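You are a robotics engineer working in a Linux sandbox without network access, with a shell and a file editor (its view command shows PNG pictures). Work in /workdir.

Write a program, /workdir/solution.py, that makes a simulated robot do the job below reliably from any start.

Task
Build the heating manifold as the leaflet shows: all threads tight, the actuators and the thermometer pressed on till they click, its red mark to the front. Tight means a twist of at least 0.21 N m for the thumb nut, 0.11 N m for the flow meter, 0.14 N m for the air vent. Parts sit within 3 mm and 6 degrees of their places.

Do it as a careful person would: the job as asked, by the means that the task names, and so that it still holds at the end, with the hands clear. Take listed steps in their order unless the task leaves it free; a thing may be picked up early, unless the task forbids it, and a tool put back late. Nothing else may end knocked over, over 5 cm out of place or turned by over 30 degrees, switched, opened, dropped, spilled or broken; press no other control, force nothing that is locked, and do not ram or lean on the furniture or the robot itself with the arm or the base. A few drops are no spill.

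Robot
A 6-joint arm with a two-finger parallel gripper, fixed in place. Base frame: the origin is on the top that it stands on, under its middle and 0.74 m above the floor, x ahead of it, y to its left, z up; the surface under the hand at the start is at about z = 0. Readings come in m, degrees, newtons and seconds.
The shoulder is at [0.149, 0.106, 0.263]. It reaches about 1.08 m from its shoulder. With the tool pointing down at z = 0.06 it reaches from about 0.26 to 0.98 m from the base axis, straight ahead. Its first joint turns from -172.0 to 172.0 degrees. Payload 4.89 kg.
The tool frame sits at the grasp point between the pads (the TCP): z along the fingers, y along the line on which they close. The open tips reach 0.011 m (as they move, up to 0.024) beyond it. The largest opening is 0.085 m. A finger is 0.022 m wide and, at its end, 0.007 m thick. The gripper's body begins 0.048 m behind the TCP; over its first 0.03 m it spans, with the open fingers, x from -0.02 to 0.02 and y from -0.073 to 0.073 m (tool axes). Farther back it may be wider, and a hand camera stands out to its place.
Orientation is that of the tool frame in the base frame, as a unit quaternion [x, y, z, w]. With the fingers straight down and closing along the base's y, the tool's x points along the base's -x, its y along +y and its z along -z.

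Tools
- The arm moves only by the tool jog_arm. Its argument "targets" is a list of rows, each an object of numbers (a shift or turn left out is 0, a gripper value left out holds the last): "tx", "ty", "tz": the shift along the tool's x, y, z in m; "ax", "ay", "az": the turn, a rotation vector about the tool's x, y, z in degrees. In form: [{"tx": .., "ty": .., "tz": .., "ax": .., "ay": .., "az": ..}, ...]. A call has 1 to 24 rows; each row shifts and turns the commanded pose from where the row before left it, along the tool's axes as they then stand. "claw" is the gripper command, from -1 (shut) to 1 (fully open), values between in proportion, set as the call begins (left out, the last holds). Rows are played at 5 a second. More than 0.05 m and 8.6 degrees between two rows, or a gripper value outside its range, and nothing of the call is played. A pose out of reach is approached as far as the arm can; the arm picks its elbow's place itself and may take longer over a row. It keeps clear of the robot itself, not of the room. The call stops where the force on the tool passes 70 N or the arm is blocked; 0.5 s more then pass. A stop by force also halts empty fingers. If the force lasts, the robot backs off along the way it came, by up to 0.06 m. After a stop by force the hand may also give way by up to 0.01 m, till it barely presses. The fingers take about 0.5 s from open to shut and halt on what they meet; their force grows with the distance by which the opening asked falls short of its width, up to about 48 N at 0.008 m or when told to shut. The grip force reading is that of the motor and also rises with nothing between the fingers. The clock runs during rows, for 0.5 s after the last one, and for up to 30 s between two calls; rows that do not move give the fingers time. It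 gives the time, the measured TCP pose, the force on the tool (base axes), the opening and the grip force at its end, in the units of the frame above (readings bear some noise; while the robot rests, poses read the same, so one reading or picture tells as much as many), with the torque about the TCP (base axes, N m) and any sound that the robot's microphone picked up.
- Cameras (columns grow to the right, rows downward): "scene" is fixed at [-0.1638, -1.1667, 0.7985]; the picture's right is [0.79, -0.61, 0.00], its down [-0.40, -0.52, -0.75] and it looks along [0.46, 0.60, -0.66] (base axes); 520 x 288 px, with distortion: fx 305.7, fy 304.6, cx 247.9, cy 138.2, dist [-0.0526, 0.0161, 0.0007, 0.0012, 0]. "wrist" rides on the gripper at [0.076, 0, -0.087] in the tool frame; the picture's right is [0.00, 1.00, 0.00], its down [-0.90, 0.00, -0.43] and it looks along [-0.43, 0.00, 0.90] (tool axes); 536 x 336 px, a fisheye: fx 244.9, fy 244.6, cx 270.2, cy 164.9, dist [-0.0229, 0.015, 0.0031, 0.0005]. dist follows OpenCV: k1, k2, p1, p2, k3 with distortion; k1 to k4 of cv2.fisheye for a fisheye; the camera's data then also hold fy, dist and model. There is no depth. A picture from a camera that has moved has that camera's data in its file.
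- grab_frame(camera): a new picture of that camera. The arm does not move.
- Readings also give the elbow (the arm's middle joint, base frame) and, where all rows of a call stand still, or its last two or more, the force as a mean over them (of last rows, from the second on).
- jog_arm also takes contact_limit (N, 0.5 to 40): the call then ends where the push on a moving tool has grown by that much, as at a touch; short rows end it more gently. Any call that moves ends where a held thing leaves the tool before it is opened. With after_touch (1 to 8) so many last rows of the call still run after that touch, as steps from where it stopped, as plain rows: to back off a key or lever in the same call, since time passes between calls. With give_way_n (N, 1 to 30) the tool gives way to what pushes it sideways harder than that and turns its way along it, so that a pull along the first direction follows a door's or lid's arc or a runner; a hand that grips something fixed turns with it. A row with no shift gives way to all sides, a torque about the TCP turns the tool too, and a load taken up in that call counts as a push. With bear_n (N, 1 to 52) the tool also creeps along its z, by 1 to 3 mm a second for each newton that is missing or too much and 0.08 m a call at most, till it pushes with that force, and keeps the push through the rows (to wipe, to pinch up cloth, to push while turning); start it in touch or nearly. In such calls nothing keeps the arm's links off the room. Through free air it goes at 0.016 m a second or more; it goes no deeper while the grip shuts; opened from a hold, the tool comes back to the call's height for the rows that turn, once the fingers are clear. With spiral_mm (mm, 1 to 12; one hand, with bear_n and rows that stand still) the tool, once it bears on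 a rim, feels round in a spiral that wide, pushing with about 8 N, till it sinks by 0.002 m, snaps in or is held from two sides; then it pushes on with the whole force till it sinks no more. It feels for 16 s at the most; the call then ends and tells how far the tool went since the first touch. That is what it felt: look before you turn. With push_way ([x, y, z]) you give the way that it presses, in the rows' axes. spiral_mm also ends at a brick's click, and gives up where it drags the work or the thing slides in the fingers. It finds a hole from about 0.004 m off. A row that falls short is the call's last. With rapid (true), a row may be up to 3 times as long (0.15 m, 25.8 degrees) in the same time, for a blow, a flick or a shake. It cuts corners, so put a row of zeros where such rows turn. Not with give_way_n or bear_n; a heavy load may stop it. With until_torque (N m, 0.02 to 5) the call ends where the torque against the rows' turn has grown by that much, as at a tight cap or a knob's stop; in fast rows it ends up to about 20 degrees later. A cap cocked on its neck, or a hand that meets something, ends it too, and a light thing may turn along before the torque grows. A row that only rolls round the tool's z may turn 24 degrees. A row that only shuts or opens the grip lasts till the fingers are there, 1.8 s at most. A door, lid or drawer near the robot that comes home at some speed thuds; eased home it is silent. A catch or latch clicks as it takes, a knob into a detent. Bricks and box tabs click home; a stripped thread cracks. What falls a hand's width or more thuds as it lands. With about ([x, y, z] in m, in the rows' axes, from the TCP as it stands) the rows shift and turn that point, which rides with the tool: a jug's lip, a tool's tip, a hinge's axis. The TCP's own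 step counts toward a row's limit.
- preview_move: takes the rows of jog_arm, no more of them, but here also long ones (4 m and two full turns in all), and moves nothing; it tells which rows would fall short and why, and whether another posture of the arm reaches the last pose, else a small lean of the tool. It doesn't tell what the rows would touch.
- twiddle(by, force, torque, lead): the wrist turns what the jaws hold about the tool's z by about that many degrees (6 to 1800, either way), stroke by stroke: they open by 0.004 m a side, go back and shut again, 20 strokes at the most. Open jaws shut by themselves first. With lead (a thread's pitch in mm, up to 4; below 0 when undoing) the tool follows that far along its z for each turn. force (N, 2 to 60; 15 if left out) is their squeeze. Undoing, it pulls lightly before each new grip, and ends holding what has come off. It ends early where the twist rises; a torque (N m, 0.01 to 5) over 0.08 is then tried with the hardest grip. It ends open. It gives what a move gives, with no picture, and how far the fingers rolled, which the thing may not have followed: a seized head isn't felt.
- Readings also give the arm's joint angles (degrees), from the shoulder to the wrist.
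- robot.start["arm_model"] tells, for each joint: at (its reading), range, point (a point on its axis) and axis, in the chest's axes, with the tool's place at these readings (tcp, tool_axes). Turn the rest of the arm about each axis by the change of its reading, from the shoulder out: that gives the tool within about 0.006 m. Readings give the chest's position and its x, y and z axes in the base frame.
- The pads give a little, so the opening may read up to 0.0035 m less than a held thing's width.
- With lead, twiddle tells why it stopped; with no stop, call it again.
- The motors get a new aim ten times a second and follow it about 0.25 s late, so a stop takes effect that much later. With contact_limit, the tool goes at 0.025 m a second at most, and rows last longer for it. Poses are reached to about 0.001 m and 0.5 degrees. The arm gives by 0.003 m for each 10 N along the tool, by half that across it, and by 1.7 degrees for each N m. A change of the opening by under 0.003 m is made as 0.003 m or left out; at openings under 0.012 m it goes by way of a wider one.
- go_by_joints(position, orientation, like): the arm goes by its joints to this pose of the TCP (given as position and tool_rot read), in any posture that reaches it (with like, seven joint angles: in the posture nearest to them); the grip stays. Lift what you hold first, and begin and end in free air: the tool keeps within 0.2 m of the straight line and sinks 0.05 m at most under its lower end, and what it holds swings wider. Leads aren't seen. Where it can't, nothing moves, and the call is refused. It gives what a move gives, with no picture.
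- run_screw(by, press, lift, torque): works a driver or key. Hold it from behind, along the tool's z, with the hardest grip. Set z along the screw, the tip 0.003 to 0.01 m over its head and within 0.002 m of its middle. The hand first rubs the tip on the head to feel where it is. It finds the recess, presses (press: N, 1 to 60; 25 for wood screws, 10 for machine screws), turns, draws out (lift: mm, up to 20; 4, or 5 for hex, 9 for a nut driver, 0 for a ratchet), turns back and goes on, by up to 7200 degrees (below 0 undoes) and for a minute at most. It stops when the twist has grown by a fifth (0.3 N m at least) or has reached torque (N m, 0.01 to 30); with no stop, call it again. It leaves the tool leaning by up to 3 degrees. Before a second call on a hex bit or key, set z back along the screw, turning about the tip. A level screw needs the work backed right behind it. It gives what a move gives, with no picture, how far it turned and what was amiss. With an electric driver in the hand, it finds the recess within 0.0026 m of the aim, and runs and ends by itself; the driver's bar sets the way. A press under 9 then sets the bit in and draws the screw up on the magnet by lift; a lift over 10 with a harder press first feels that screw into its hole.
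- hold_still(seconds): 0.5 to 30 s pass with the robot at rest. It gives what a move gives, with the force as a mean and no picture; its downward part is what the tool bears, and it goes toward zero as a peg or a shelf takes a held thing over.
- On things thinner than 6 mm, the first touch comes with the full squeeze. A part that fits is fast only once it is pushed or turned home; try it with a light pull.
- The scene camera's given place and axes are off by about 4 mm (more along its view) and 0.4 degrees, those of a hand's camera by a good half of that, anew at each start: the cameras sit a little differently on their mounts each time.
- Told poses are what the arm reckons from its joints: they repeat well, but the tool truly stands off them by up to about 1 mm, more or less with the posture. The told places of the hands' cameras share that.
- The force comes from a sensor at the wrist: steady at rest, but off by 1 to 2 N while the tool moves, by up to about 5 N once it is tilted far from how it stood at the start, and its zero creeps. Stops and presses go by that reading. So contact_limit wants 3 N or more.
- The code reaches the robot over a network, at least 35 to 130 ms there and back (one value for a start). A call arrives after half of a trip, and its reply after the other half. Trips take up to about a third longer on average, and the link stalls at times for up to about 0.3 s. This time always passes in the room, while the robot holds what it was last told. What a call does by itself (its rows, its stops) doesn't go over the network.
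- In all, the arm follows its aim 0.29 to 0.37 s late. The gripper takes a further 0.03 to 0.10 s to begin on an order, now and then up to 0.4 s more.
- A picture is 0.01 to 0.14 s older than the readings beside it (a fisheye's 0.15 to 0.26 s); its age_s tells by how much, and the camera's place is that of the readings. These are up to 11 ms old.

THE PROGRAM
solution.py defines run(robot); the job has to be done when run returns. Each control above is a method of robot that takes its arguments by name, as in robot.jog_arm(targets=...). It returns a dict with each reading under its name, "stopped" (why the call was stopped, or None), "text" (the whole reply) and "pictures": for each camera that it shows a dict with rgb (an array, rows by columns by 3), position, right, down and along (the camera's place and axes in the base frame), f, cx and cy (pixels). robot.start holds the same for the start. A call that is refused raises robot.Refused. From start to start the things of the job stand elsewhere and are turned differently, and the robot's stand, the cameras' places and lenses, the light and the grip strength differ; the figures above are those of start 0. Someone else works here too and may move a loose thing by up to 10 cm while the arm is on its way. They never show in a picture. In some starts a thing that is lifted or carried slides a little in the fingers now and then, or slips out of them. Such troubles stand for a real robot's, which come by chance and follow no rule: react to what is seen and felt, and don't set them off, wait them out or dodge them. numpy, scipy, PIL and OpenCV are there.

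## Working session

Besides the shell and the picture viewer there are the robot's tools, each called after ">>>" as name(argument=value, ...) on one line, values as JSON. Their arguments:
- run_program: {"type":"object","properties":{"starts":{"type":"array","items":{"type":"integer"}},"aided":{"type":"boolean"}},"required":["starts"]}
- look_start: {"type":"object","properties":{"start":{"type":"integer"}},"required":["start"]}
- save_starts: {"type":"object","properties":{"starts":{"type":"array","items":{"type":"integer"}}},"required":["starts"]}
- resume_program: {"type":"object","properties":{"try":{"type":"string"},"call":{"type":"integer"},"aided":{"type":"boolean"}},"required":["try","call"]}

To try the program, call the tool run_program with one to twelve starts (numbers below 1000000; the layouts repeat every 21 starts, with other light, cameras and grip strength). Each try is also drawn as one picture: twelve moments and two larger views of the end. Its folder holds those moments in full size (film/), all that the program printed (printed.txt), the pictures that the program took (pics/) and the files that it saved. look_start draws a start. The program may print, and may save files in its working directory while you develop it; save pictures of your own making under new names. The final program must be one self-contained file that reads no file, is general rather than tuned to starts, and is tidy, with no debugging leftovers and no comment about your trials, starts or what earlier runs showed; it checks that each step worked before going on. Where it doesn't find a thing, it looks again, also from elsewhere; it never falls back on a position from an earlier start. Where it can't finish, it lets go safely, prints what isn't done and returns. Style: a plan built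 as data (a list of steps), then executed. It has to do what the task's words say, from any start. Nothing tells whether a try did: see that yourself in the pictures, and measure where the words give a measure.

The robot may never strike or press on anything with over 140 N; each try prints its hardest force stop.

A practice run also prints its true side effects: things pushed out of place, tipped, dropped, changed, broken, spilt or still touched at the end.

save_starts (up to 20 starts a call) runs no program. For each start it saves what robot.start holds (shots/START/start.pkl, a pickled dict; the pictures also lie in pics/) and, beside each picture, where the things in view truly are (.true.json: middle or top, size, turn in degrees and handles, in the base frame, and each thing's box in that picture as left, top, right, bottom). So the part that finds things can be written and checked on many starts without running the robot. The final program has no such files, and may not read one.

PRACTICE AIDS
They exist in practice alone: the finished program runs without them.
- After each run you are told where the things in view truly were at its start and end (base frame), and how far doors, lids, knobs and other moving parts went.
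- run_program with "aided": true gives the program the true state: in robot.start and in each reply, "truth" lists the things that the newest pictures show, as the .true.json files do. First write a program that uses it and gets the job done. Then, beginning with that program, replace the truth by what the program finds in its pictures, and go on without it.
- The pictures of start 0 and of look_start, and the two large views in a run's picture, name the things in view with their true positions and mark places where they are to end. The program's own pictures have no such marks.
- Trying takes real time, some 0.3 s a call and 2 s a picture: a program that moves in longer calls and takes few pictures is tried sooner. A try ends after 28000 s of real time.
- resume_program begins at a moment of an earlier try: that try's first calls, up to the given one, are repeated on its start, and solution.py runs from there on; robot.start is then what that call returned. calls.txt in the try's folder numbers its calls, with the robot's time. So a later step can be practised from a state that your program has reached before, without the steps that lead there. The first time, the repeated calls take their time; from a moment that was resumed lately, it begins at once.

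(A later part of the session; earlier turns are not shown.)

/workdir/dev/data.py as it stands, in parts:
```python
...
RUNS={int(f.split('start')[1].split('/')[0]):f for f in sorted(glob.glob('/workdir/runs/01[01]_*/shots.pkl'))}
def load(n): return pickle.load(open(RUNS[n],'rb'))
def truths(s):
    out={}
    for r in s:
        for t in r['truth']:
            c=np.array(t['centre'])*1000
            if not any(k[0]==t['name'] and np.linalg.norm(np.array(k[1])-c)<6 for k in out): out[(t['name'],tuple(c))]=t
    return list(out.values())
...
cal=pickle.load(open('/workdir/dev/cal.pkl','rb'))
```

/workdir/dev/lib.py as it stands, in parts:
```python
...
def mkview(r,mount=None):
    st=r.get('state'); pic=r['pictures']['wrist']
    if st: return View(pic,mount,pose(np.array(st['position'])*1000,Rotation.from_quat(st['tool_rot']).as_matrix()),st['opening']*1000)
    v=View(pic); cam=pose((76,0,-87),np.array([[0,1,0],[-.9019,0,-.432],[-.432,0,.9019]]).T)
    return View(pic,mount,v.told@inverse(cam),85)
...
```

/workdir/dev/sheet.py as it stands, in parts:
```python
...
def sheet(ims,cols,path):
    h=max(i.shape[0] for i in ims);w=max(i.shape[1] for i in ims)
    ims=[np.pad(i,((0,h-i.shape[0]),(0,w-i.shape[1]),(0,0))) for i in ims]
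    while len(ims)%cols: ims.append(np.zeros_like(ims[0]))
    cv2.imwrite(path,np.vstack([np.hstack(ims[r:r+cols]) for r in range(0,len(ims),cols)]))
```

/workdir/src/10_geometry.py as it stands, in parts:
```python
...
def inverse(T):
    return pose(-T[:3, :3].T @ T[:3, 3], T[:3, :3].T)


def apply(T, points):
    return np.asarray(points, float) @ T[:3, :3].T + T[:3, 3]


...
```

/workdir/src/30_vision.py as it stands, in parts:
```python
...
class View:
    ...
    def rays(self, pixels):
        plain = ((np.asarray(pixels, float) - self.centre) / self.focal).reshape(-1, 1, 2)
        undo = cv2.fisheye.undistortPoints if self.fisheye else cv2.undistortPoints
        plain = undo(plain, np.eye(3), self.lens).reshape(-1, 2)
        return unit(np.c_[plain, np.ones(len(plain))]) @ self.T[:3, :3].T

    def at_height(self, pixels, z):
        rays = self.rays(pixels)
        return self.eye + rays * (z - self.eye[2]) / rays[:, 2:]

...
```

View /workdir/start0/pics/000_scene.png

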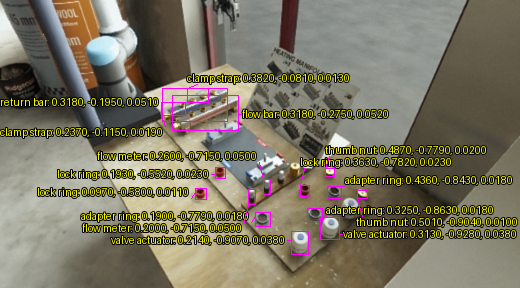

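```bash
cd /workdir && cat dev/sheet.py dev/e5.py dev/e6.py dev/base.py; ls runs/011_start0 runs/011_start0/pics | head -60
```

```text
import pickle,cv2,numpy as np,sys
def sheet(ims,cols,path):
    h=max(i.shape[0] for i in ims);w=max(i.shape[1] for i in ims)
    ims=[np.pad(i,((0,h-i.shape[0]),(0,w-i.shape[1]),(0,0))) for i in ims]
    while len(ims)%cols: ims.append(np.zeros_like(ims[0]))
    cv2.imwrite(path,np.vstack([np.hstack(ims[r:r+cols]) for r in range(0,len(ims),cols)]))
def run(robot):
    a=Arm(robot)
    for y,x,n in ((-275,365,'flow bar'),(-195,275,'return bar')):
        a.pick(327.5,y,48,36,0,n,zs=190); a.over(x,-520,48+6+tip(36)+25,-90,n,zs=190); a.touch(48+6+tip(36)-3,6); a.leave(50,n)
    for (x,y,yaw,zt,ys,dx) in ((382,-81,26,13.5,-635,0),):
        n='clamp strap'
        a.pick(x,y,zt,24,yaw,n); a.over(320+dx,ys,102+tip(24),0,n); a.touch(65+tip(24),5); a.leave(40,n)
    print('MARK')
    n='thumb nut'
    a.pick(487,-779,18,30,-90,n); a.over(320,-635,110+tip(30),-90,n); a.touch(80+tip(30),4); a.snap('nut on')
    a.call('twiddle','tw',by=1800,force=15,torque=0.26,lead=1.25); tell(a.snap('nut 1'),n)
    a.call('twiddle','tw',by=720,force=15,torque=0.26,lead=1.25); tell(a.snap('nut 2'),n)
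    a.up(190)
    n='flow meter'
    a.pick(200,-715,40,22,-90,n,zs=190); a.over(365,-595,88+21+8+tip(22),-90,n,zs=190); a.touch(80+21+tip(22),4); tell(a.snap('meter on'),n)
    a.call('jog_arm','bear',targets=[{}]*3,bear_n=5); tell(a.snap('meter sp'),n)
    a.call('twiddle','tw',by=360,force=15,torque=0.14,lead=1.5); tell(a.snap('meter 1'),n)
    a.call('twiddle','tw',by=1080,force=15,torque=0.14,lead=1.5); tell(a.snap('meter 2'),n)
    a.up(190)
    n='air vent'
    a.pick(380,-715,50,30,-90,n,zs=200); a.over(275,-445,88+31+8+tip(30),-90,n,zs=200); a.touch(80+31+tip(30),4); tell(a.snap('vent on'),n)
    a.call('jog_arm','bear',targets=[{}]*3,bear_n=5); a.snap('vent sp')
    a.call('twiddle','tw',by=1800,force=15,torque=0.18,lead=1.5); tell(a.snap('vent 1'),n)
    a.up(200)
    a.save()
def run(robot):
    a=Arm(robot)
    a.go([275,-445,200],down(-110)); a.fine([275,-445,135.8],down(-110))
    a.call('twiddle','vent',by=360,force=15,torque=0.2,lead=2); a.snap('vent 2'); a.up(200)
    n='thermometer'
    a.pick(440,-715,31,40,-90,n,zs=190); a.over(365,-445,93+18+12+tip(40),-90,n,zs=190); a.touch(85+tip(40),4); a.snap('thermo on')
    for f in (10,20,30,45): a.call('jog_arm','bear',targets=[{}]*5,bear_n=f)
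    a.snap('thermo in'); a.leave(56,n,190)
    n='adapter ring'
    a.pick(190,-779,13.5,43,-90,n,zs=190,squeeze=39); a.over(275,-595,97+tip(43),-90,n,zs=190); a.touch(70+tip(43),4); tell(a.snap('adapter on'),n); a.leave(56,n,200)
    n='valve actuator'
    a.go([230,-850,160],down(-90)); a.pick(214,-907,38,43,-90,n,zs=130); a.go([250,-780,200]); a.over(275,-595,97+26+tip(43),-90,n,zs=200); a.touch(90+tip(43),4); tell(a.snap('act on'),n)
    for f in (10,20,30,45): a.call('jog_arm','bear',targets=[{}]*5,bear_n=f)
    tell(a.snap('act in'),n); a.up(a.cp[2]+2,tag='pull');a.up(a.cp[2]+1,tag='pull'); a.leave(58,n,200); tell(a.snap('act'),n,'adapter ring')
    a.go([365,-595,200],down(-130),claw=-0.25); a.fine([365,-595,127.6],down(-130))
    for t in (0.17,0.22,0.28,0.35,0.45):
        a.call('twiddle','meter %.2f'%t,by=60,force=15,torque=t,lead=2); print([x['yaw'] for x in a.snap('t')['truth'] if x['centre'][2]>0.1 and x['name']=='flow meter'])
    a.up(200)
    n='lock ring'
    a.pick(193,-552,18,30,0,n,zs=190,squeeze=26); a.over(365,-595,152+tip(30),-90,n,zs=190); a.touch(75+tip(30),4); tell(a.snap('lock on'),n); a.leave(42,n,200); tell(a.snap('lock'),n)
    a.save()
import numpy as np, cv2, pickle, math
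from scipy.spatial.transform import Rotation as Rot
def Rz(d): return Rot.from_euler('z',d,degrees=True).as_matrix()
def Ry(d): return Rot.from_euler('y',d,degrees=True).as_matrix()
def Rx(d): return Rot.from_euler('x',d,degrees=True).as_matrix()
DOWN=np.diag([-1.,1,-1])
def down(yaw): return Rz(yaw)@DOWN
CAMP=np.array([0.076,0,-0.087])*1000
def tip(w): return 11.5+math.sqrt(57.5**2-(w/2-5.5)**2)-44
SKIP=('clock','position','tool_rot','force','moment','opening','grip_force','joint angles','elbow','joints allow','chest','mean force')
class Arm:
    def __init__(s,robot):
        s.r=robot; s.note(robot.start); s.shots=[]; s.sync()
    def sync(s): s.cp,s.cR=s.p.copy(),s.R.copy()
    def note(s,r,tag=None):
        s.last=r; s.p=np.array(r['position'])*1000; s.R=Rot.from_quat(r['tool_rot']).as_matrix()
        if tag: print(tag,np.round(s.p,1),'yaw %.0f'%np.degrees(np.arctan2(-s.R[1,0],-s.R[0,0])),'F',r.get('mean force',r['force']),'M',r['moment'],'w %.1f'%(r['opening']*1000),r['grip_force'],'t',r['clock'],'|',' ; '.join(l for l in r['text'].split('\n') if not l.startswith(SKIP)).replace('the force on the tool changed by as much as was asked; the commanded pose now lies on the row\'s line, as far along as the tool got','touch'))
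        return r
    def rows(s,p0,R0,p,R,step=45,turn=8.):
        rv=Rot.from_matrix(R0.T@R).as_rotvec(degrees=True)
        n=max(1,int(math.ceil(max(np.linalg.norm(p-p0)/step,np.linalg.norm(rv)/turn))))
        out=[];Rk=R0;dR=Rot.from_rotvec(rv/n,degrees=True).as_matrix()
        for k in range(n):
            t=Rk.T@(p-p0)/n/1000; out.append(dict(zip(('tx','ty','tz','ax','ay','az'),map(float,[*t,*(rv/n)])))); Rk=Rk@dR
        return out
    def go(s,p,R=None,step=45,turn=8.,tag=None,**kw):
        p=np.array(p,float); R=s.cR if R is None else R
        rows=s.rows(s.cp,s.cR,p,R,step,turn)
        s.cp,s.cR=p,R
        for i in range(0,len(rows),24):
            r=s.r.jog_arm(targets=rows[i:i+24],**kw); s.note(r,tag or (r['stopped'] and 'STOP'))
            if r['stopped']: s.cp=s.p.copy(); break
        return r
    def fine(s,p,R=None):
        R=s.cR if R is None else R
        s.go(p,R); s.note(s.r.jog_arm(targets=[{}]))
        if np.linalg.norm(s.p-p)>0.8 or Rot.from_matrix(s.R.T@R).magnitude()>0.005: s.sync(); s.go(p,R)
    def up(s,z,**kw): return s.go([s.cp[0],s.cp[1],z],**kw)
    def touch(s,z,lim=4,tag='touch'): return s.up(z,contact_limit=lim,tag=tag)
    def claw(s,w,n=3,tag=None):
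        return s.note(s.r.jog_arm(targets=[{}]*n,claw=max(-1,w/42.5-1)),tag)
    def call(s,name,tag,**kw):
        r=s.note(getattr(s.r,name)(**kw),tag); s.sync(); return r
    def snap(s,name='',cam='wrist'):
        r=s.r.grab_frame(camera=cam); r['name']=name; r['state']={k:v for k,v in s.last.items() if k not in('pictures','truth')}; s.shots.append(r); return r
    def save(s): pickle.dump(s.shots,open('shots.pkl','wb'))
    def pick(s,x,y,ztip,w,yaw,name,zs=160,extra=16,squeeze=0):
        s.go([x,y,zs],down(yaw),claw=(w+extra)/42.5-1); s.fine([x,y,ztip+tip(w)+40],down(yaw)); s.snap(name+' pre')
        s.touch(ztip+tip(w),5,'down'); s.claw(squeeze,tag='grip '+name); s.up(zs,tag='lift'); s.snap(name+' held')
    def over(s,x,y,z,yaw,name,zs=160):
        s.go([x,y,zs],down(yaw)); s.fine([x,y,z],down(yaw)); s.note(s.last,'over'); s.snap(name+' over')
    def leave(s,w,name,zs=160):
        s.claw(w,tag='open'); s.snap(name+' left'); s.up(zs); s.sync()
def tell(r,*names):
    for t in r['truth']:
        if t['name'] in names: print('   TRUE',t['name'],t['centre'],t['yaw'],t['tilt'],t['foot_top_z'])
runs/011_start0:
calls.txt
film
film.png
pics
printed.txt
shots.pkl
solution.py

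runs/011_start0/pics:
000_scene.json
000_scene.png
000_wrist.json
000_wrist.png
003_wrist.json
003_wrist.png
006_wrist.json
006_wrist.png
008_wrist.json
008_wrist.png
010_wrist.json
010_wrist.png
013_wrist.json
013_wrist.png
015_wrist.json
015_wrist.png
018_wrist.json
018_wrist.png
021_wrist.json
021_wrist.png
025_wrist.json
025_wrist.png
028_wrist.json
028_wrist.png
032_wrist.json
032_wrist.png
034_wrist.json
034_wrist.png
036_wrist.json
036_wrist.png
039_wrist.json
039_wrist.png
041_wrist.json
041_wrist.png
043_wrist.json
043_wrist.png
046_wrist.json
046_wrist.png
048_wrist.json
048_wrist.png
050_wrist.json
050_wrist.png
053_wrist.json
053_wrist.png
055_wrist.json
055_wrist.png
057_wrist.json
057_wrist.png
060_wrist.json
060_wrist.png
```

```bash
cd /workdir/dev && cat > sv.py <<'E'
from data import *
n=int(sys.argv[1]); s=load(n)
sheet([r['pictures']['wrist']['rgb'][...,::-1] for r in s[:7]]+[pickle.load(open(f'/workdir/shots/{n}/start.pkl','rb'))['pictures']['scene']['rgb'][...,::-1]]+[r['pictures']['wrist']['rgb'][...,::-1] for r in s[10:14]],3,'/workdir/v/s0.png')
E
python sv.py 4
```

```text
(no output)
```

View /workdir/v/s0.png

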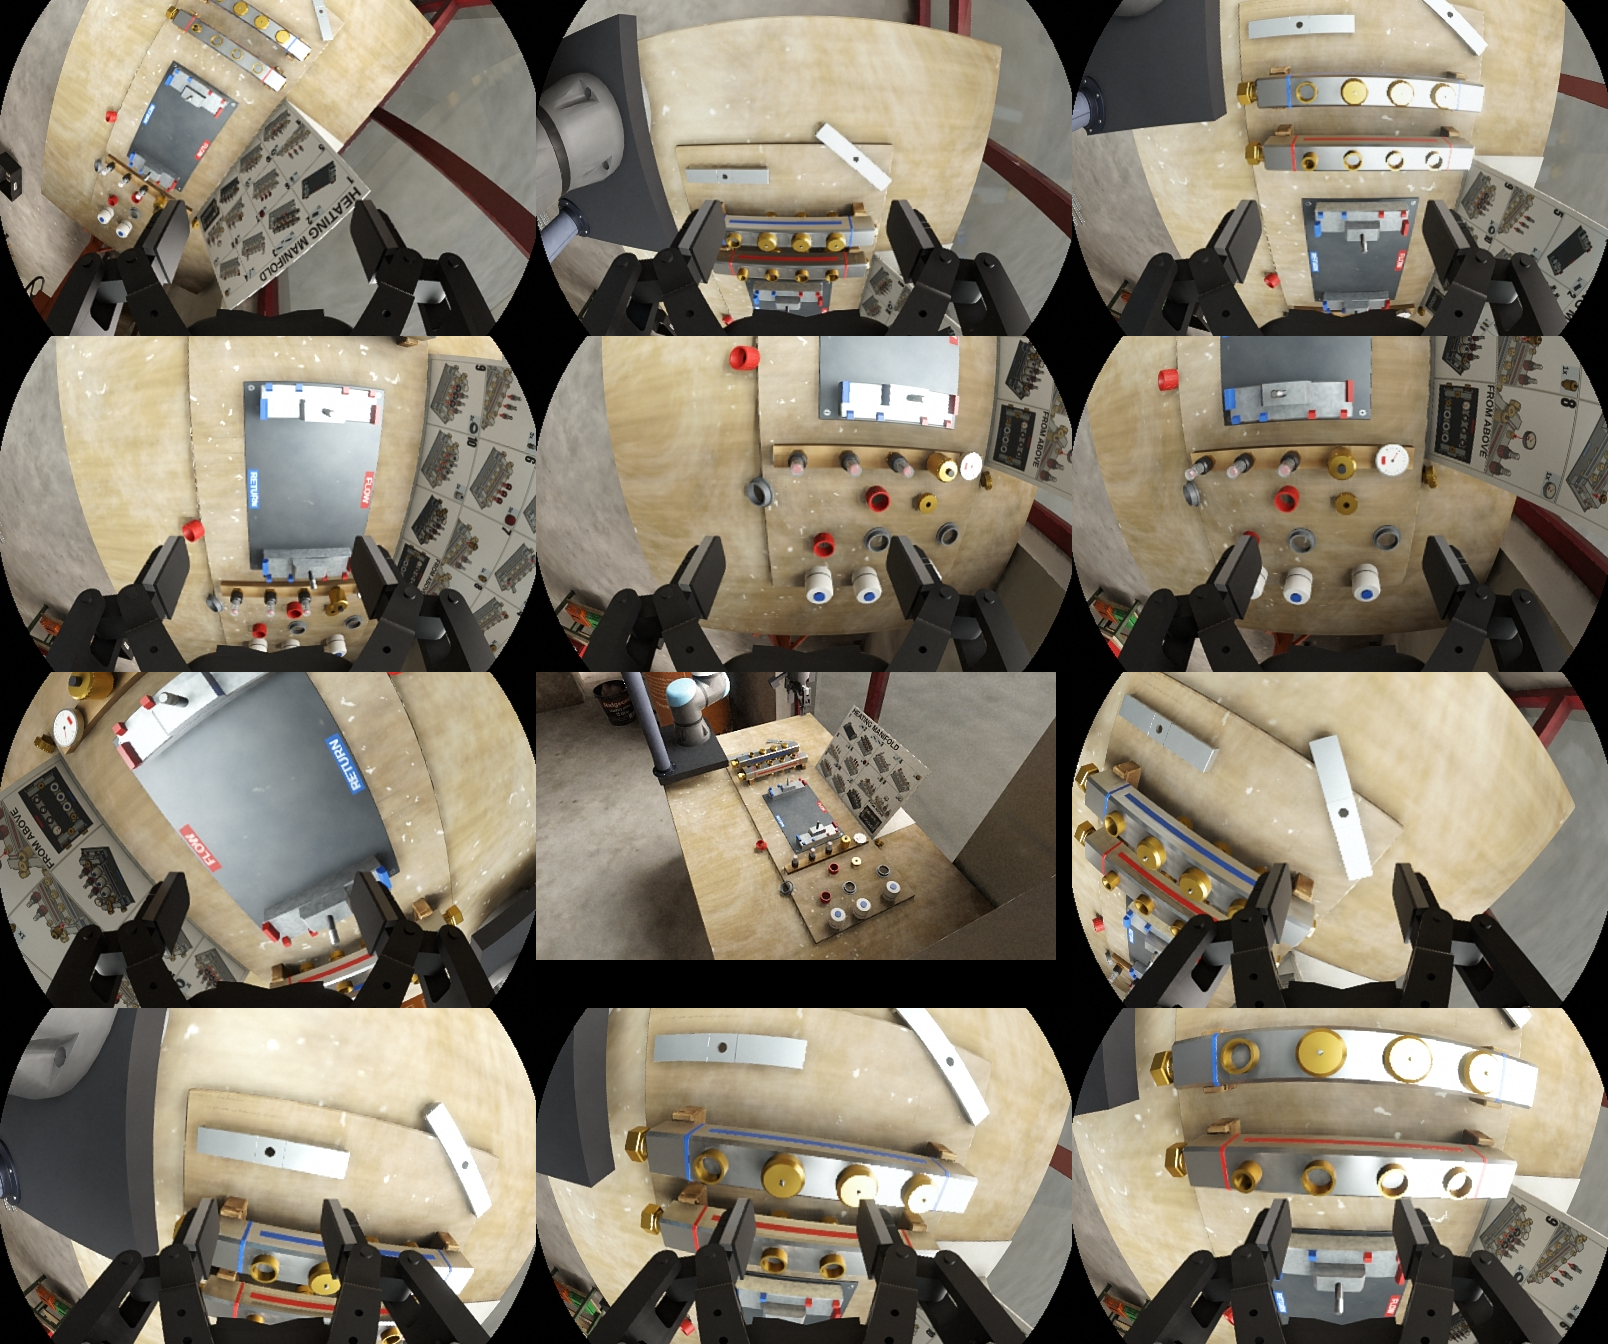

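```bash
cd /workdir && cat dev/fit2.py dev/fit3.py; cat runs/009_start0/printed.txt | cut -c1-420 | grep -v "^down\|^lift\|^over" | head -60; grep -h -i "spiral\|feel\|felt" runs/00*/printed.txt | cut -c1-600 | head
```

```text
from data import *
cal=pickle.load(open('cal.pkl','rb'))
MOD={
'lock ring':(lambda P:[Round(P['r'],(0,P['h']),bore=P['b'])],dict(r=15,h=22,b=12.5),11),
'adapter ring':(lambda P:[Round(P['R'],(0,P['f']),bore=P['b']),Round(P['r'],(P['f'],P['h']),bore=P['b'])],dict(R=21.5,f=3,r=18,h=12,b=15.5),6),
'thumb nut':(lambda P:[Round(P['c'],(0,P['f']),bore=P['b']),Round(P['r'],(P['f'],P['h']),bore=P['b'])],dict(c=8,f=6,r=15,h=16,b=4.3),8),
'valve actuator':(lambda P:[Round(P['r'],(0,P['b0'])),Round(P['r'],(P['b0'],P['b1']),rims=(0,1)),Round(P['r'],(P['b1'],P['h']),rims=(0,1)),Round(P['t'],(P['h'],P['h2']),rims=(0,1)),Round(P['c'],(P['h2'],P['h3']))],dict(r=21.5,b0=13.1,b1=15.3,h=45,t=18,h2=48,c=8,h3=51),25.5),
}
res={k:[] for k in list(MOD)+['clamp strap']}; ims=[]
for n in (0,1,3,4,6,7,11,17,18,19):
    s=load(n);T=truths(s);M=cal[n][1]
    for r in s[10:]:
        t=near(r,T)
        if t['tilt'] or r['name'] not in res: continue
        c=np.array(t['centre'])*1000; z=round(t['foot_top_z'][0]*1000)
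        V=[mkview(x,M) for x in s]; V=[v for v in V if v.shows(c) and np.linalg.norm(v.eye-c)<330]
        if r['name']=='clamp strap':
            f=lambda P:[Block((-P['w'],P['w']),(-P['l'],P['l']),(P['f'],P['h'])),Round(P['b'],(P['h'],P['h']+.01),rims=(0,1))]+[Block((-P['w'],P['w']),(e*P['k'],e*P['l']),(0,P['f'])) for e in(-1,1)]; P0=dict(w=12,l=67,f=8,h=13,b=4.5,k=64,yaw=t['yaw'])
        else: f,P0,_=MOD[r['name']]
        P=dict(P0,x=c[0],y=c[1]); model=lambda P:placed(f(P),flat(P['x'],P['y'],z,P.get('yaw',0)))
        P=fitdims(V,model,P,list(P),sig=1,gap=1.2,rounds=((3,(1.5,1,1)),(2,(0.8,0.7,0.6))),verbose=False)
        res[r['name']].append([P[k] for k in P0 if k!='yaw'])
        if n in(0,1): ims.append(draw(mkview(r,M),[(model(P),np.eye(4))],sc=4 if r['name']!='clamp strap' else 1.5,crop='auto',pad=6))
for k,v in res.items(): print(k,list(MOD[k][1]) if k in MOD else 'w l f h b k',np.round(np.median(v,0),2),np.round(np.std(v,0),2),len(v))
sheet(ims,6,'../v/m0.png')
from data import *
cal=pickle.load(open('cal.pkl','rb')); M=cal[0][1]; K=flat(320,-520,0)
s4=shots('004');s8=shots('008');s9=shots('009');s=load(0)
V=[mkview(r,M) for r in [s4[i] for i in(10,11,12,13,5)]+s[3:6]]
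def rack(P):
    S=[Block((-P['rx'],P['rx']),(P['y']-P['ry'],P['y']+P['ry']),(12,P['rz']))]
    for x in(-120,-60,0): S+=placed([Round(P['hr'],(8,P['k0'])),Round(P['kr'],(P['k0'],P['k1'])),Round(P['gr'],(P['k1'],P['g1']))],flat(x,P['y'],19))
    S+=placed([Round(P['hr2'],(8,P['v0'])),Round(P['vr'],(P['v0'],P['v1'])),Round(P['cr'],(P['v1'],P['c1']))],flat(60,P['y'],19))
    S+=placed([Round(P['dr'],(P['d0'],P['d1']),bore=P['db'])],flat(120,P['y'],0))
    return placed(S,flat(P['X'],-520,0))
P=dict(X=320,y=-195,rx=145,ry=12,rz=27,hr=10,k0=13,kr=11,k1=33,gr=7,g1=62,hr2=10,v0=13,vr=15,v1=49,cr=4.5,c1=59,dr=20,d0=29,d1=41,db=18.5)
for i in range(2): P=fitdims(V,rack,P,list(P),sig=1.5)
ims=[draw(V[i],[(rack(P),np.eye(4))],sc=3,crop='auto',pad=6) for i in(0,1,2,3)]
sheet(ims,1,'../v/m0.png')
def big(r,c,sc=4): return cv2.resize(r['pictures']['wrist']['rgb'][c[0]:c[1],c[2]:c[3],::-1],None,fx=sc,fy=sc,interpolation=cv2.INTER_CUBIC)
sheet([big(s8[19],(150,280,220,320)),big(s8[26],(150,290,220,320)),big(s9[2],(150,280,220,320)),big(s4[16],(140,250,240,340))],4,'../v/m1.png')
vent [ 275.  -445.2  135.7] yaw -85 F [0.73, -1.44, -0.8] M [0.19, 0.09, 0.01] w 44.9 0.2 t 396.3 | fingers rolled: 29.0 ; strokes: 2 ; stopped: the twist at the wrist rose to the torque asked for
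grip thermometer [ 440.4 -714.3   54.4] yaw -90 F [0.58, -1.22, -0.39] M [0.16, 0.06, 0.02] w 39.9 48.2 t 406.4 | 
touch [ 365.3 -444.7  131.2] yaw -90 F [-0.2, -1.1, -0.4] M [0.22, -0.04, -0.01] w 39.9 47.4 t 414.2 | stopped in row 1: touch
bear [ 365.3 -444.9  128.6] yaw -90 F [-0.38, 1.15, 7.82] M [0.28, 0.15, 0.0] w 39.9 48.2 t 415.9 | 
bear [ 365.3 -444.7  124.6] yaw -90 F [-1.49, 3.15, 14.92] M [0.39, 0.09, 0.0] w 39.9 48.1 t 417.6 | 
bear [ 365.5 -445.9  119.9] yaw -90 F [-2.15, 4.35, 22.39] M [0.2, 0.14, 0.01] w 39.9 47.7 t 419.2 | heard: snap
bear [ 365.3 -446.6  109.8] yaw -90 F [-2.36, 4.31, 31.16] M [0.27, 0.13, 0.02] w 39.6 48.1 t 420.9 | 
open [ 365.3 -446.3  109.8] yaw -90 F [0.49, -1.43, -0.48] M [0.2, 0.05, 0.02] w 55.9 0.0 t 422.8 | 
grip adapter ring [ 190.1 -779.2   38.3] yaw -90 F [0.27, -0.81, 3.44] M [0.16, 0.05, -0.01] w 38.8 0.0 t 437.8 | 
touch [ 275.4 -594.9   92.8] yaw -90 F [0.2, -0.9, -0.6] M [0.13, 0.02, 0.02] w 38.8 0.0 t 444.6 | 
   TRUE adapter ring [0.191, -0.779, 0.018] -78.0 0 [0.012, 0.024]
   TRUE adapter ring [0.325, -0.863, 0.018] -94.0 0 [0.012, 0.024]
   TRUE adapter ring [0.436, -0.843, 0.018] -141.0 0 [0.012, 0.024]
open [ 275.4 -594.9   92.8] yaw -90 F [0.01, -0.89, -0.58] M [0.13, -0.01, 0.01] w 55.9 0.0 t 446.1 | 
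grip valve actuator [ 213.7 -907.4   60.4] yaw -90 F [0.29, -1.25, 0.3] M [0.22, 0.06, 0.01] w 42.0 47.3 t 457.0 | 
touch [ 274.9 -595.2  130.5] yaw -90 F [0.4, -1.2, -0.1] M [0.18, 0.05, 0.01] w 42.0 47.4 t 466.0 | stopped in row 1: touch
   TRUE valve actuator [0.275, -0.595, 0.108] -12.0 0 [0.083, 0.134]
   TRUE valve actuator [0.313, -0.928, 0.038] -128.0 0 [0.012, 0.063]
bear [ 275.  -595.4  130.4] yaw -90 F [-0.07, 1.22, 8.49] M [0.3, 0.06, 0.01] w 42.0 46.8 t 467.7 | 
bear [ 275.  -595.6  130.3] yaw -90 F [-0.55, 3.94, 17.61] M [0.42, 0.1, 0.01] w 42.0 47.4 t 469.3 | 
bear [ 274.9 -595.   129.4] yaw -90 F [-0.4, 6.68, 26.63] M [0.41, 0.12, 0.01] w 42.0 48.0 t 471.0 | heard: snap
bear [ 274.9 -596.3  126.5] yaw -90 F [-1.36, 10.05, 38.74] M [0.37, 0.09, -0.03] w 42.0 47.6 t 472.6 | 
   TRUE valve actuator [0.275, -0.595, 0.107] -12.0 0 [0.081, 0.132]
   TRUE valve actuator [0.313, -0.928, 0.038] -128.0 0 [0.012, 0.063]
pull [ 275.  -596.3  126.4] yaw -90 F [-0.8, 5.4, 35.6] M [0.39, -0.03, 0.0] w 42.0 48.6 t 473.5 | 
pull [ 275.  -596.4  126.4] yaw -90 F [-1.0, 4.8, 33.2] M [0.37, -0.06, 0.0] w 42.0 47.5 t 474.4 | 
open [ 274.9 -596.2  126.5] yaw -90 F [0.26, -1.12, -0.34] M [0.17, 0.02, 0.02] w 58.0 0.1 t 476.7 | 
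   TRUE adapter ring [0.191, -0.779, 0.018] -78.0 0 [0.012, 0.024]
   TRUE adapter ring [0.325, -0.863, 0.018] -94.0 0 [0.012, 0.024]
   TRUE adapter ring [0.436, -0.843, 0.018] -141.0 0 [0.012, 0.024]
   TRUE valve actuator [0.275, -0.595, 0.107] -12.0 0 [0.081, 0.132]
   TRUE valve actuator [0.313, -0.928, 0.038] -128.0 0 [0.012, 0.063]
meter 0.17 [ 365.4 -595.5  127.7] yaw -134 F [0.29, -0.93, -0.45] M [0.13, 0.05, 0.01] w 31.6 0.1 t 492.4 | fingers rolled: 1.0 ; strokes: 2 ; stopped: the twist at the wrist rose to the torque asked for
[-86.0]
meter 0.22 [ 365.7 -595.5  127.8] yaw -145 F [0.59, -1.24, -0.59] M [0.16, 0.06, 0.0] w 31.6 0.1 t 504.3 | fingers rolled: 1.0 ; strokes: 2 ; stopped: the twist at the wrist rose to the torque asked for
[-89.0]
meter 0.28 [ 365.7 -595.4  128. ] yaw -152 F [0.62, -1.33, -0.92] M [0.2, 0.05, -0.01] w 31.6 0.0 t 515.7 | fingers rolled: 1.0 ; strokes: 2 ; stopped: the twist at the wrist rose to the torque asked for
[-89.0]
meter 0.35 [ 366.1 -595.5  128.1] yaw -168 F [0.39, -1.27, -0.75] M [0.17, 0.03, 0.0] w 31.6 0.0 t 527.5 | fingers rolled: 6.0 ; strokes: 2 ; stopped: the twist at the wrist rose to the torque asked for
[-89.0]
meter 0.45 [ 366.2 -596.   128.2] yaw 166 F [0.35, -1.25, -1.17] M [0.16, 0.04, 0.0] w 31.6 0.2 t 540.7 | fingers rolled: 18.0 ; strokes: 2 ; stopped: the twist at the wrist rose to the torque asked for
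[-90.0]
STOP [ 293.9 -584.8  136.1] yaw 105 F [1.6, -0.6, 1.6] M [0.18, 0.04, -0.01] w 55.9 0.1 t 545.6 | stops so far: 1, the hardest at 82 N ; stopped in row 3: the force on the tool passed its limit at 82 N (the readings are from after the stop); the commanded pose is now the measured one
grip lock ring [ 292.7 -585.9  137.5] yaw 104 F [0.05, -1.09, 3.99] M [0.19, 0.05, 0.0] w 29.2 0.4 t 550.1 | stops so far: 1, the hardest at 82 N
touch [ 365.2 -595.4  102.7] yaw -90 F [0.2, -0.5, 0.6] M [0.09, 0.05, 0.01] w 26.4 0.0 t 564.2 | stops so far: 1, the hardest at 82 N ; stopped in row 2: touch
   TRUE lock ring [0.193, -0.552, 0.023] 102.0 0 [0.012, 0.034]
   TRUE lock ring [0.097, -0.58, 0.011] -179.0 0 [0.0, 0.022]
   TRUE lock ring [0.363, -0.782, 0.023] 124.0 0 [0.012, 0.034]
open [ 365.2 -595.4  102.7] yaw -90 F [0.43, -0.76, -0.39] M [0.09, 0.06, 0.0] w 42.3 0.0 t 565.7 | stops so far: 1, the hardest at 82 N
   TRUE lock ring [0.193, -0.552, 0.023] 102.0 0 [0.012, 0.034]
   TRUE lock ring [0.097, -0.58, 0.011] -179.0 0 [0.0, 0.022]
   TRUE lock ring [0.363, -0.782, 0.023] 124.0 0 [0.012, 0.034]
spiral [ 320.1 -405.9  118.3] yaw -91 F [-0.58, 1.56, 7.27] M [-0.02, 0.01, -0.01] w 27.2 42.1 t 104.3 | the tool went since the first touch: [0.0002, -0.0011, -0.0004] ; stopped in row 3: it sank and bears again, or is held from two sides; the commanded pose is now the measured one
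```

```bash
cd /workdir/dev && python -c "
from data import *
s=load(4); 
for t in truths(s)[:3]: print(t)
for n in sorted(RUNS):
    s=load(n); K=cal[n][0]; out=[]
    for r in s[:10]:
        v=mkview(r); px=np.stack(np.meshgrid(np.arange(0,536,6),np.arange(0,336,6)),-1).reshape(-1,2); px=px[v.usable[px[:,1],px[:,0]]>0]
        P=apply(inverse(K),v.at_height(px,0)); m=(P[:,0]>-400)&(P[:,0]<160)&(abs(P[:,1])<600)&(v.rays(px)[:,2]<0)&~((abs(P[:,0])<110)&(abs(P[:,1])<170))
        c=v.rgb[px[m,1],px[m,0]].astype(float)+4
        out.append('%3d %4.2f %4.2f'%(np.median(c[:,1]),np.median(np.log(c[:,0]/c[:,1])),-np.median(np.log(c[:,2]/c[:,1]))))
    print(n,' | '.join(out[:8]))
"
```

```text
{'name': 'flow bar', 'centre': [0.318, -0.275, 0.052], 'size': [0.301, 0.036, 0.07], 'yaw': 0.0, 'tilt': 0, 'foot_top_z': [0.017, 0.087]}
{'name': 'return bar', 'centre': [0.318, -0.195, 0.051], 'size': [0.301, 0.036, 0.067], 'yaw': 0.0, 'tilt': 0, 'foot_top_z': [0.017, 0.084]}
{'name': 'clamp strap', 'centre': [0.237, -0.115, 0.019], 'size': [0.024, 0.134, 0.013], 'yaw': -90.0, 'tilt': 0, 'foot_top_z': [0.012, 0.025]}
0 171 0.08 0.20 | 192 0.06 0.13 | 174 0.06 0.14 | 188 0.08 0.20 | 155 0.11 0.25 | 135 0.13 0.27 | 160 0.10 0.22 | 156 0.11 0.21
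1 162 0.13 0.19 | 174 0.09 0.14 | 148 0.10 0.14 | 186 0.12 0.19 | 156 0.14 0.22 | 161 0.15 0.23 | 146 0.14 0.20 | 157 0.14 0.19
2 127 0.08 0.19 | 186 0.05 0.11 | 151 0.05 0.10 | 160 0.06 0.17 | 115 0.11 0.23 | 118 0.13 0.24 | 142 0.09 0.19 | 125 0.10 0.18
3 159 0.07 0.19 | 188 0.04 0.14 | 166 0.05 0.15 | 167 0.07 0.19 | 155 0.09 0.22 | 139 0.10 0.23 | 171 0.08 0.20 | 149 0.08 0.20
4 190 0.07 0.19 | 190 0.05 0.13 | 182 0.05 0.13 | 206 0.07 0.18 | 158 0.11 0.23 | 134 0.12 0.26 | 176 0.08 0.20 | 174 0.09 0.20
6 185 0.10 0.19 | 174 0.08 0.15 | 171 0.09 0.15 | 184 0.10 0.20 | 157 0.13 0.22 | 141 0.14 0.24 | 173 0.12 0.20 | 152 0.12 0.20
7 159 0.12 0.24 | 169 0.11 0.20 | 141 0.11 0.20 | 167 0.12 0.24 | 163 0.14 0.26 | 135 0.15 0.28 | 155 0.13 0.25 | 149 0.14 0.24
9  84 0.21 0.33 | 125 0.15 0.25 | 117 0.16 0.27 | 109 0.18 0.31 |  68 0.24 0.34 |  58 0.26 0.34 |  95 0.20 0.32 |  55 0.24 0.31
11 158 0.08 0.20 | 166 0.05 0.15 | 136 0.05 0.14 | 161 0.08 0.20 | 146 0.09 0.22 | 156 0.10 0.23 | 157 0.09 0.21 | 155 0.08 0.20
15 127 0.15 0.27 | 162 0.10 0.21 | 133 0.12 0.22 | 159 0.14 0.25 |  93 0.20 0.32 |  82 0.22 0.32 | 124 0.16 0.28 |  95 0.18 0.28
17 158 0.07 0.18 | 183 0.04 0.11 | 176 0.05 0.12 | 173 0.07 0.18 | 148 0.11 0.23 | 118 0.12 0.26 | 155 0.09 0.20 | 138 0.10 0.20
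18 185 0.08 0.23 | 177 0.06 0.17 | 177 0.07 0.19 | 177 0.08 0.23 | 176 0.09 0.26 | 165 0.11 0.27 | 165 0.08 0.24 | 182 0.09 0.24
19 175 0.08 0.16 | 182 0.07 0.12 | 189 0.07 0.11 | 198 0.08 0.15 | 179 0.09 0.18 | 179 0.11 0.19 | 169 0.09 0.18 | 165 0.10 0.17
```

```bash
cd /workdir/dev && cat > f1.py <<'E'
from data import *
ims=[]
for n,i in ((4,5),(9,5),(15,4),(19,1)):
    v=mkview(load(n)[i]); c=cv2.GaussianBlur(v.rgb.astype(np.float32),(0,0),0.7); R,G,B=c[...,0],c[...,1],c[...,2]
    y=(G-B)/(G+12); r=(R-G)/(R+12)
    g=lambda a,lo,hi:cv2.cvtColor(np.uint8(np.clip((a-lo)/(hi-lo),0,1)*255),cv2.COLOR_GRAY2BGR)
    ims+=[v.rgb[...,::-1],g(y,-0.1,0.7),g(r,-0.1,0.5)]
sheet(ims,3,'../v/s0.png')
E
python f1.py
```

```text
(no output)
```

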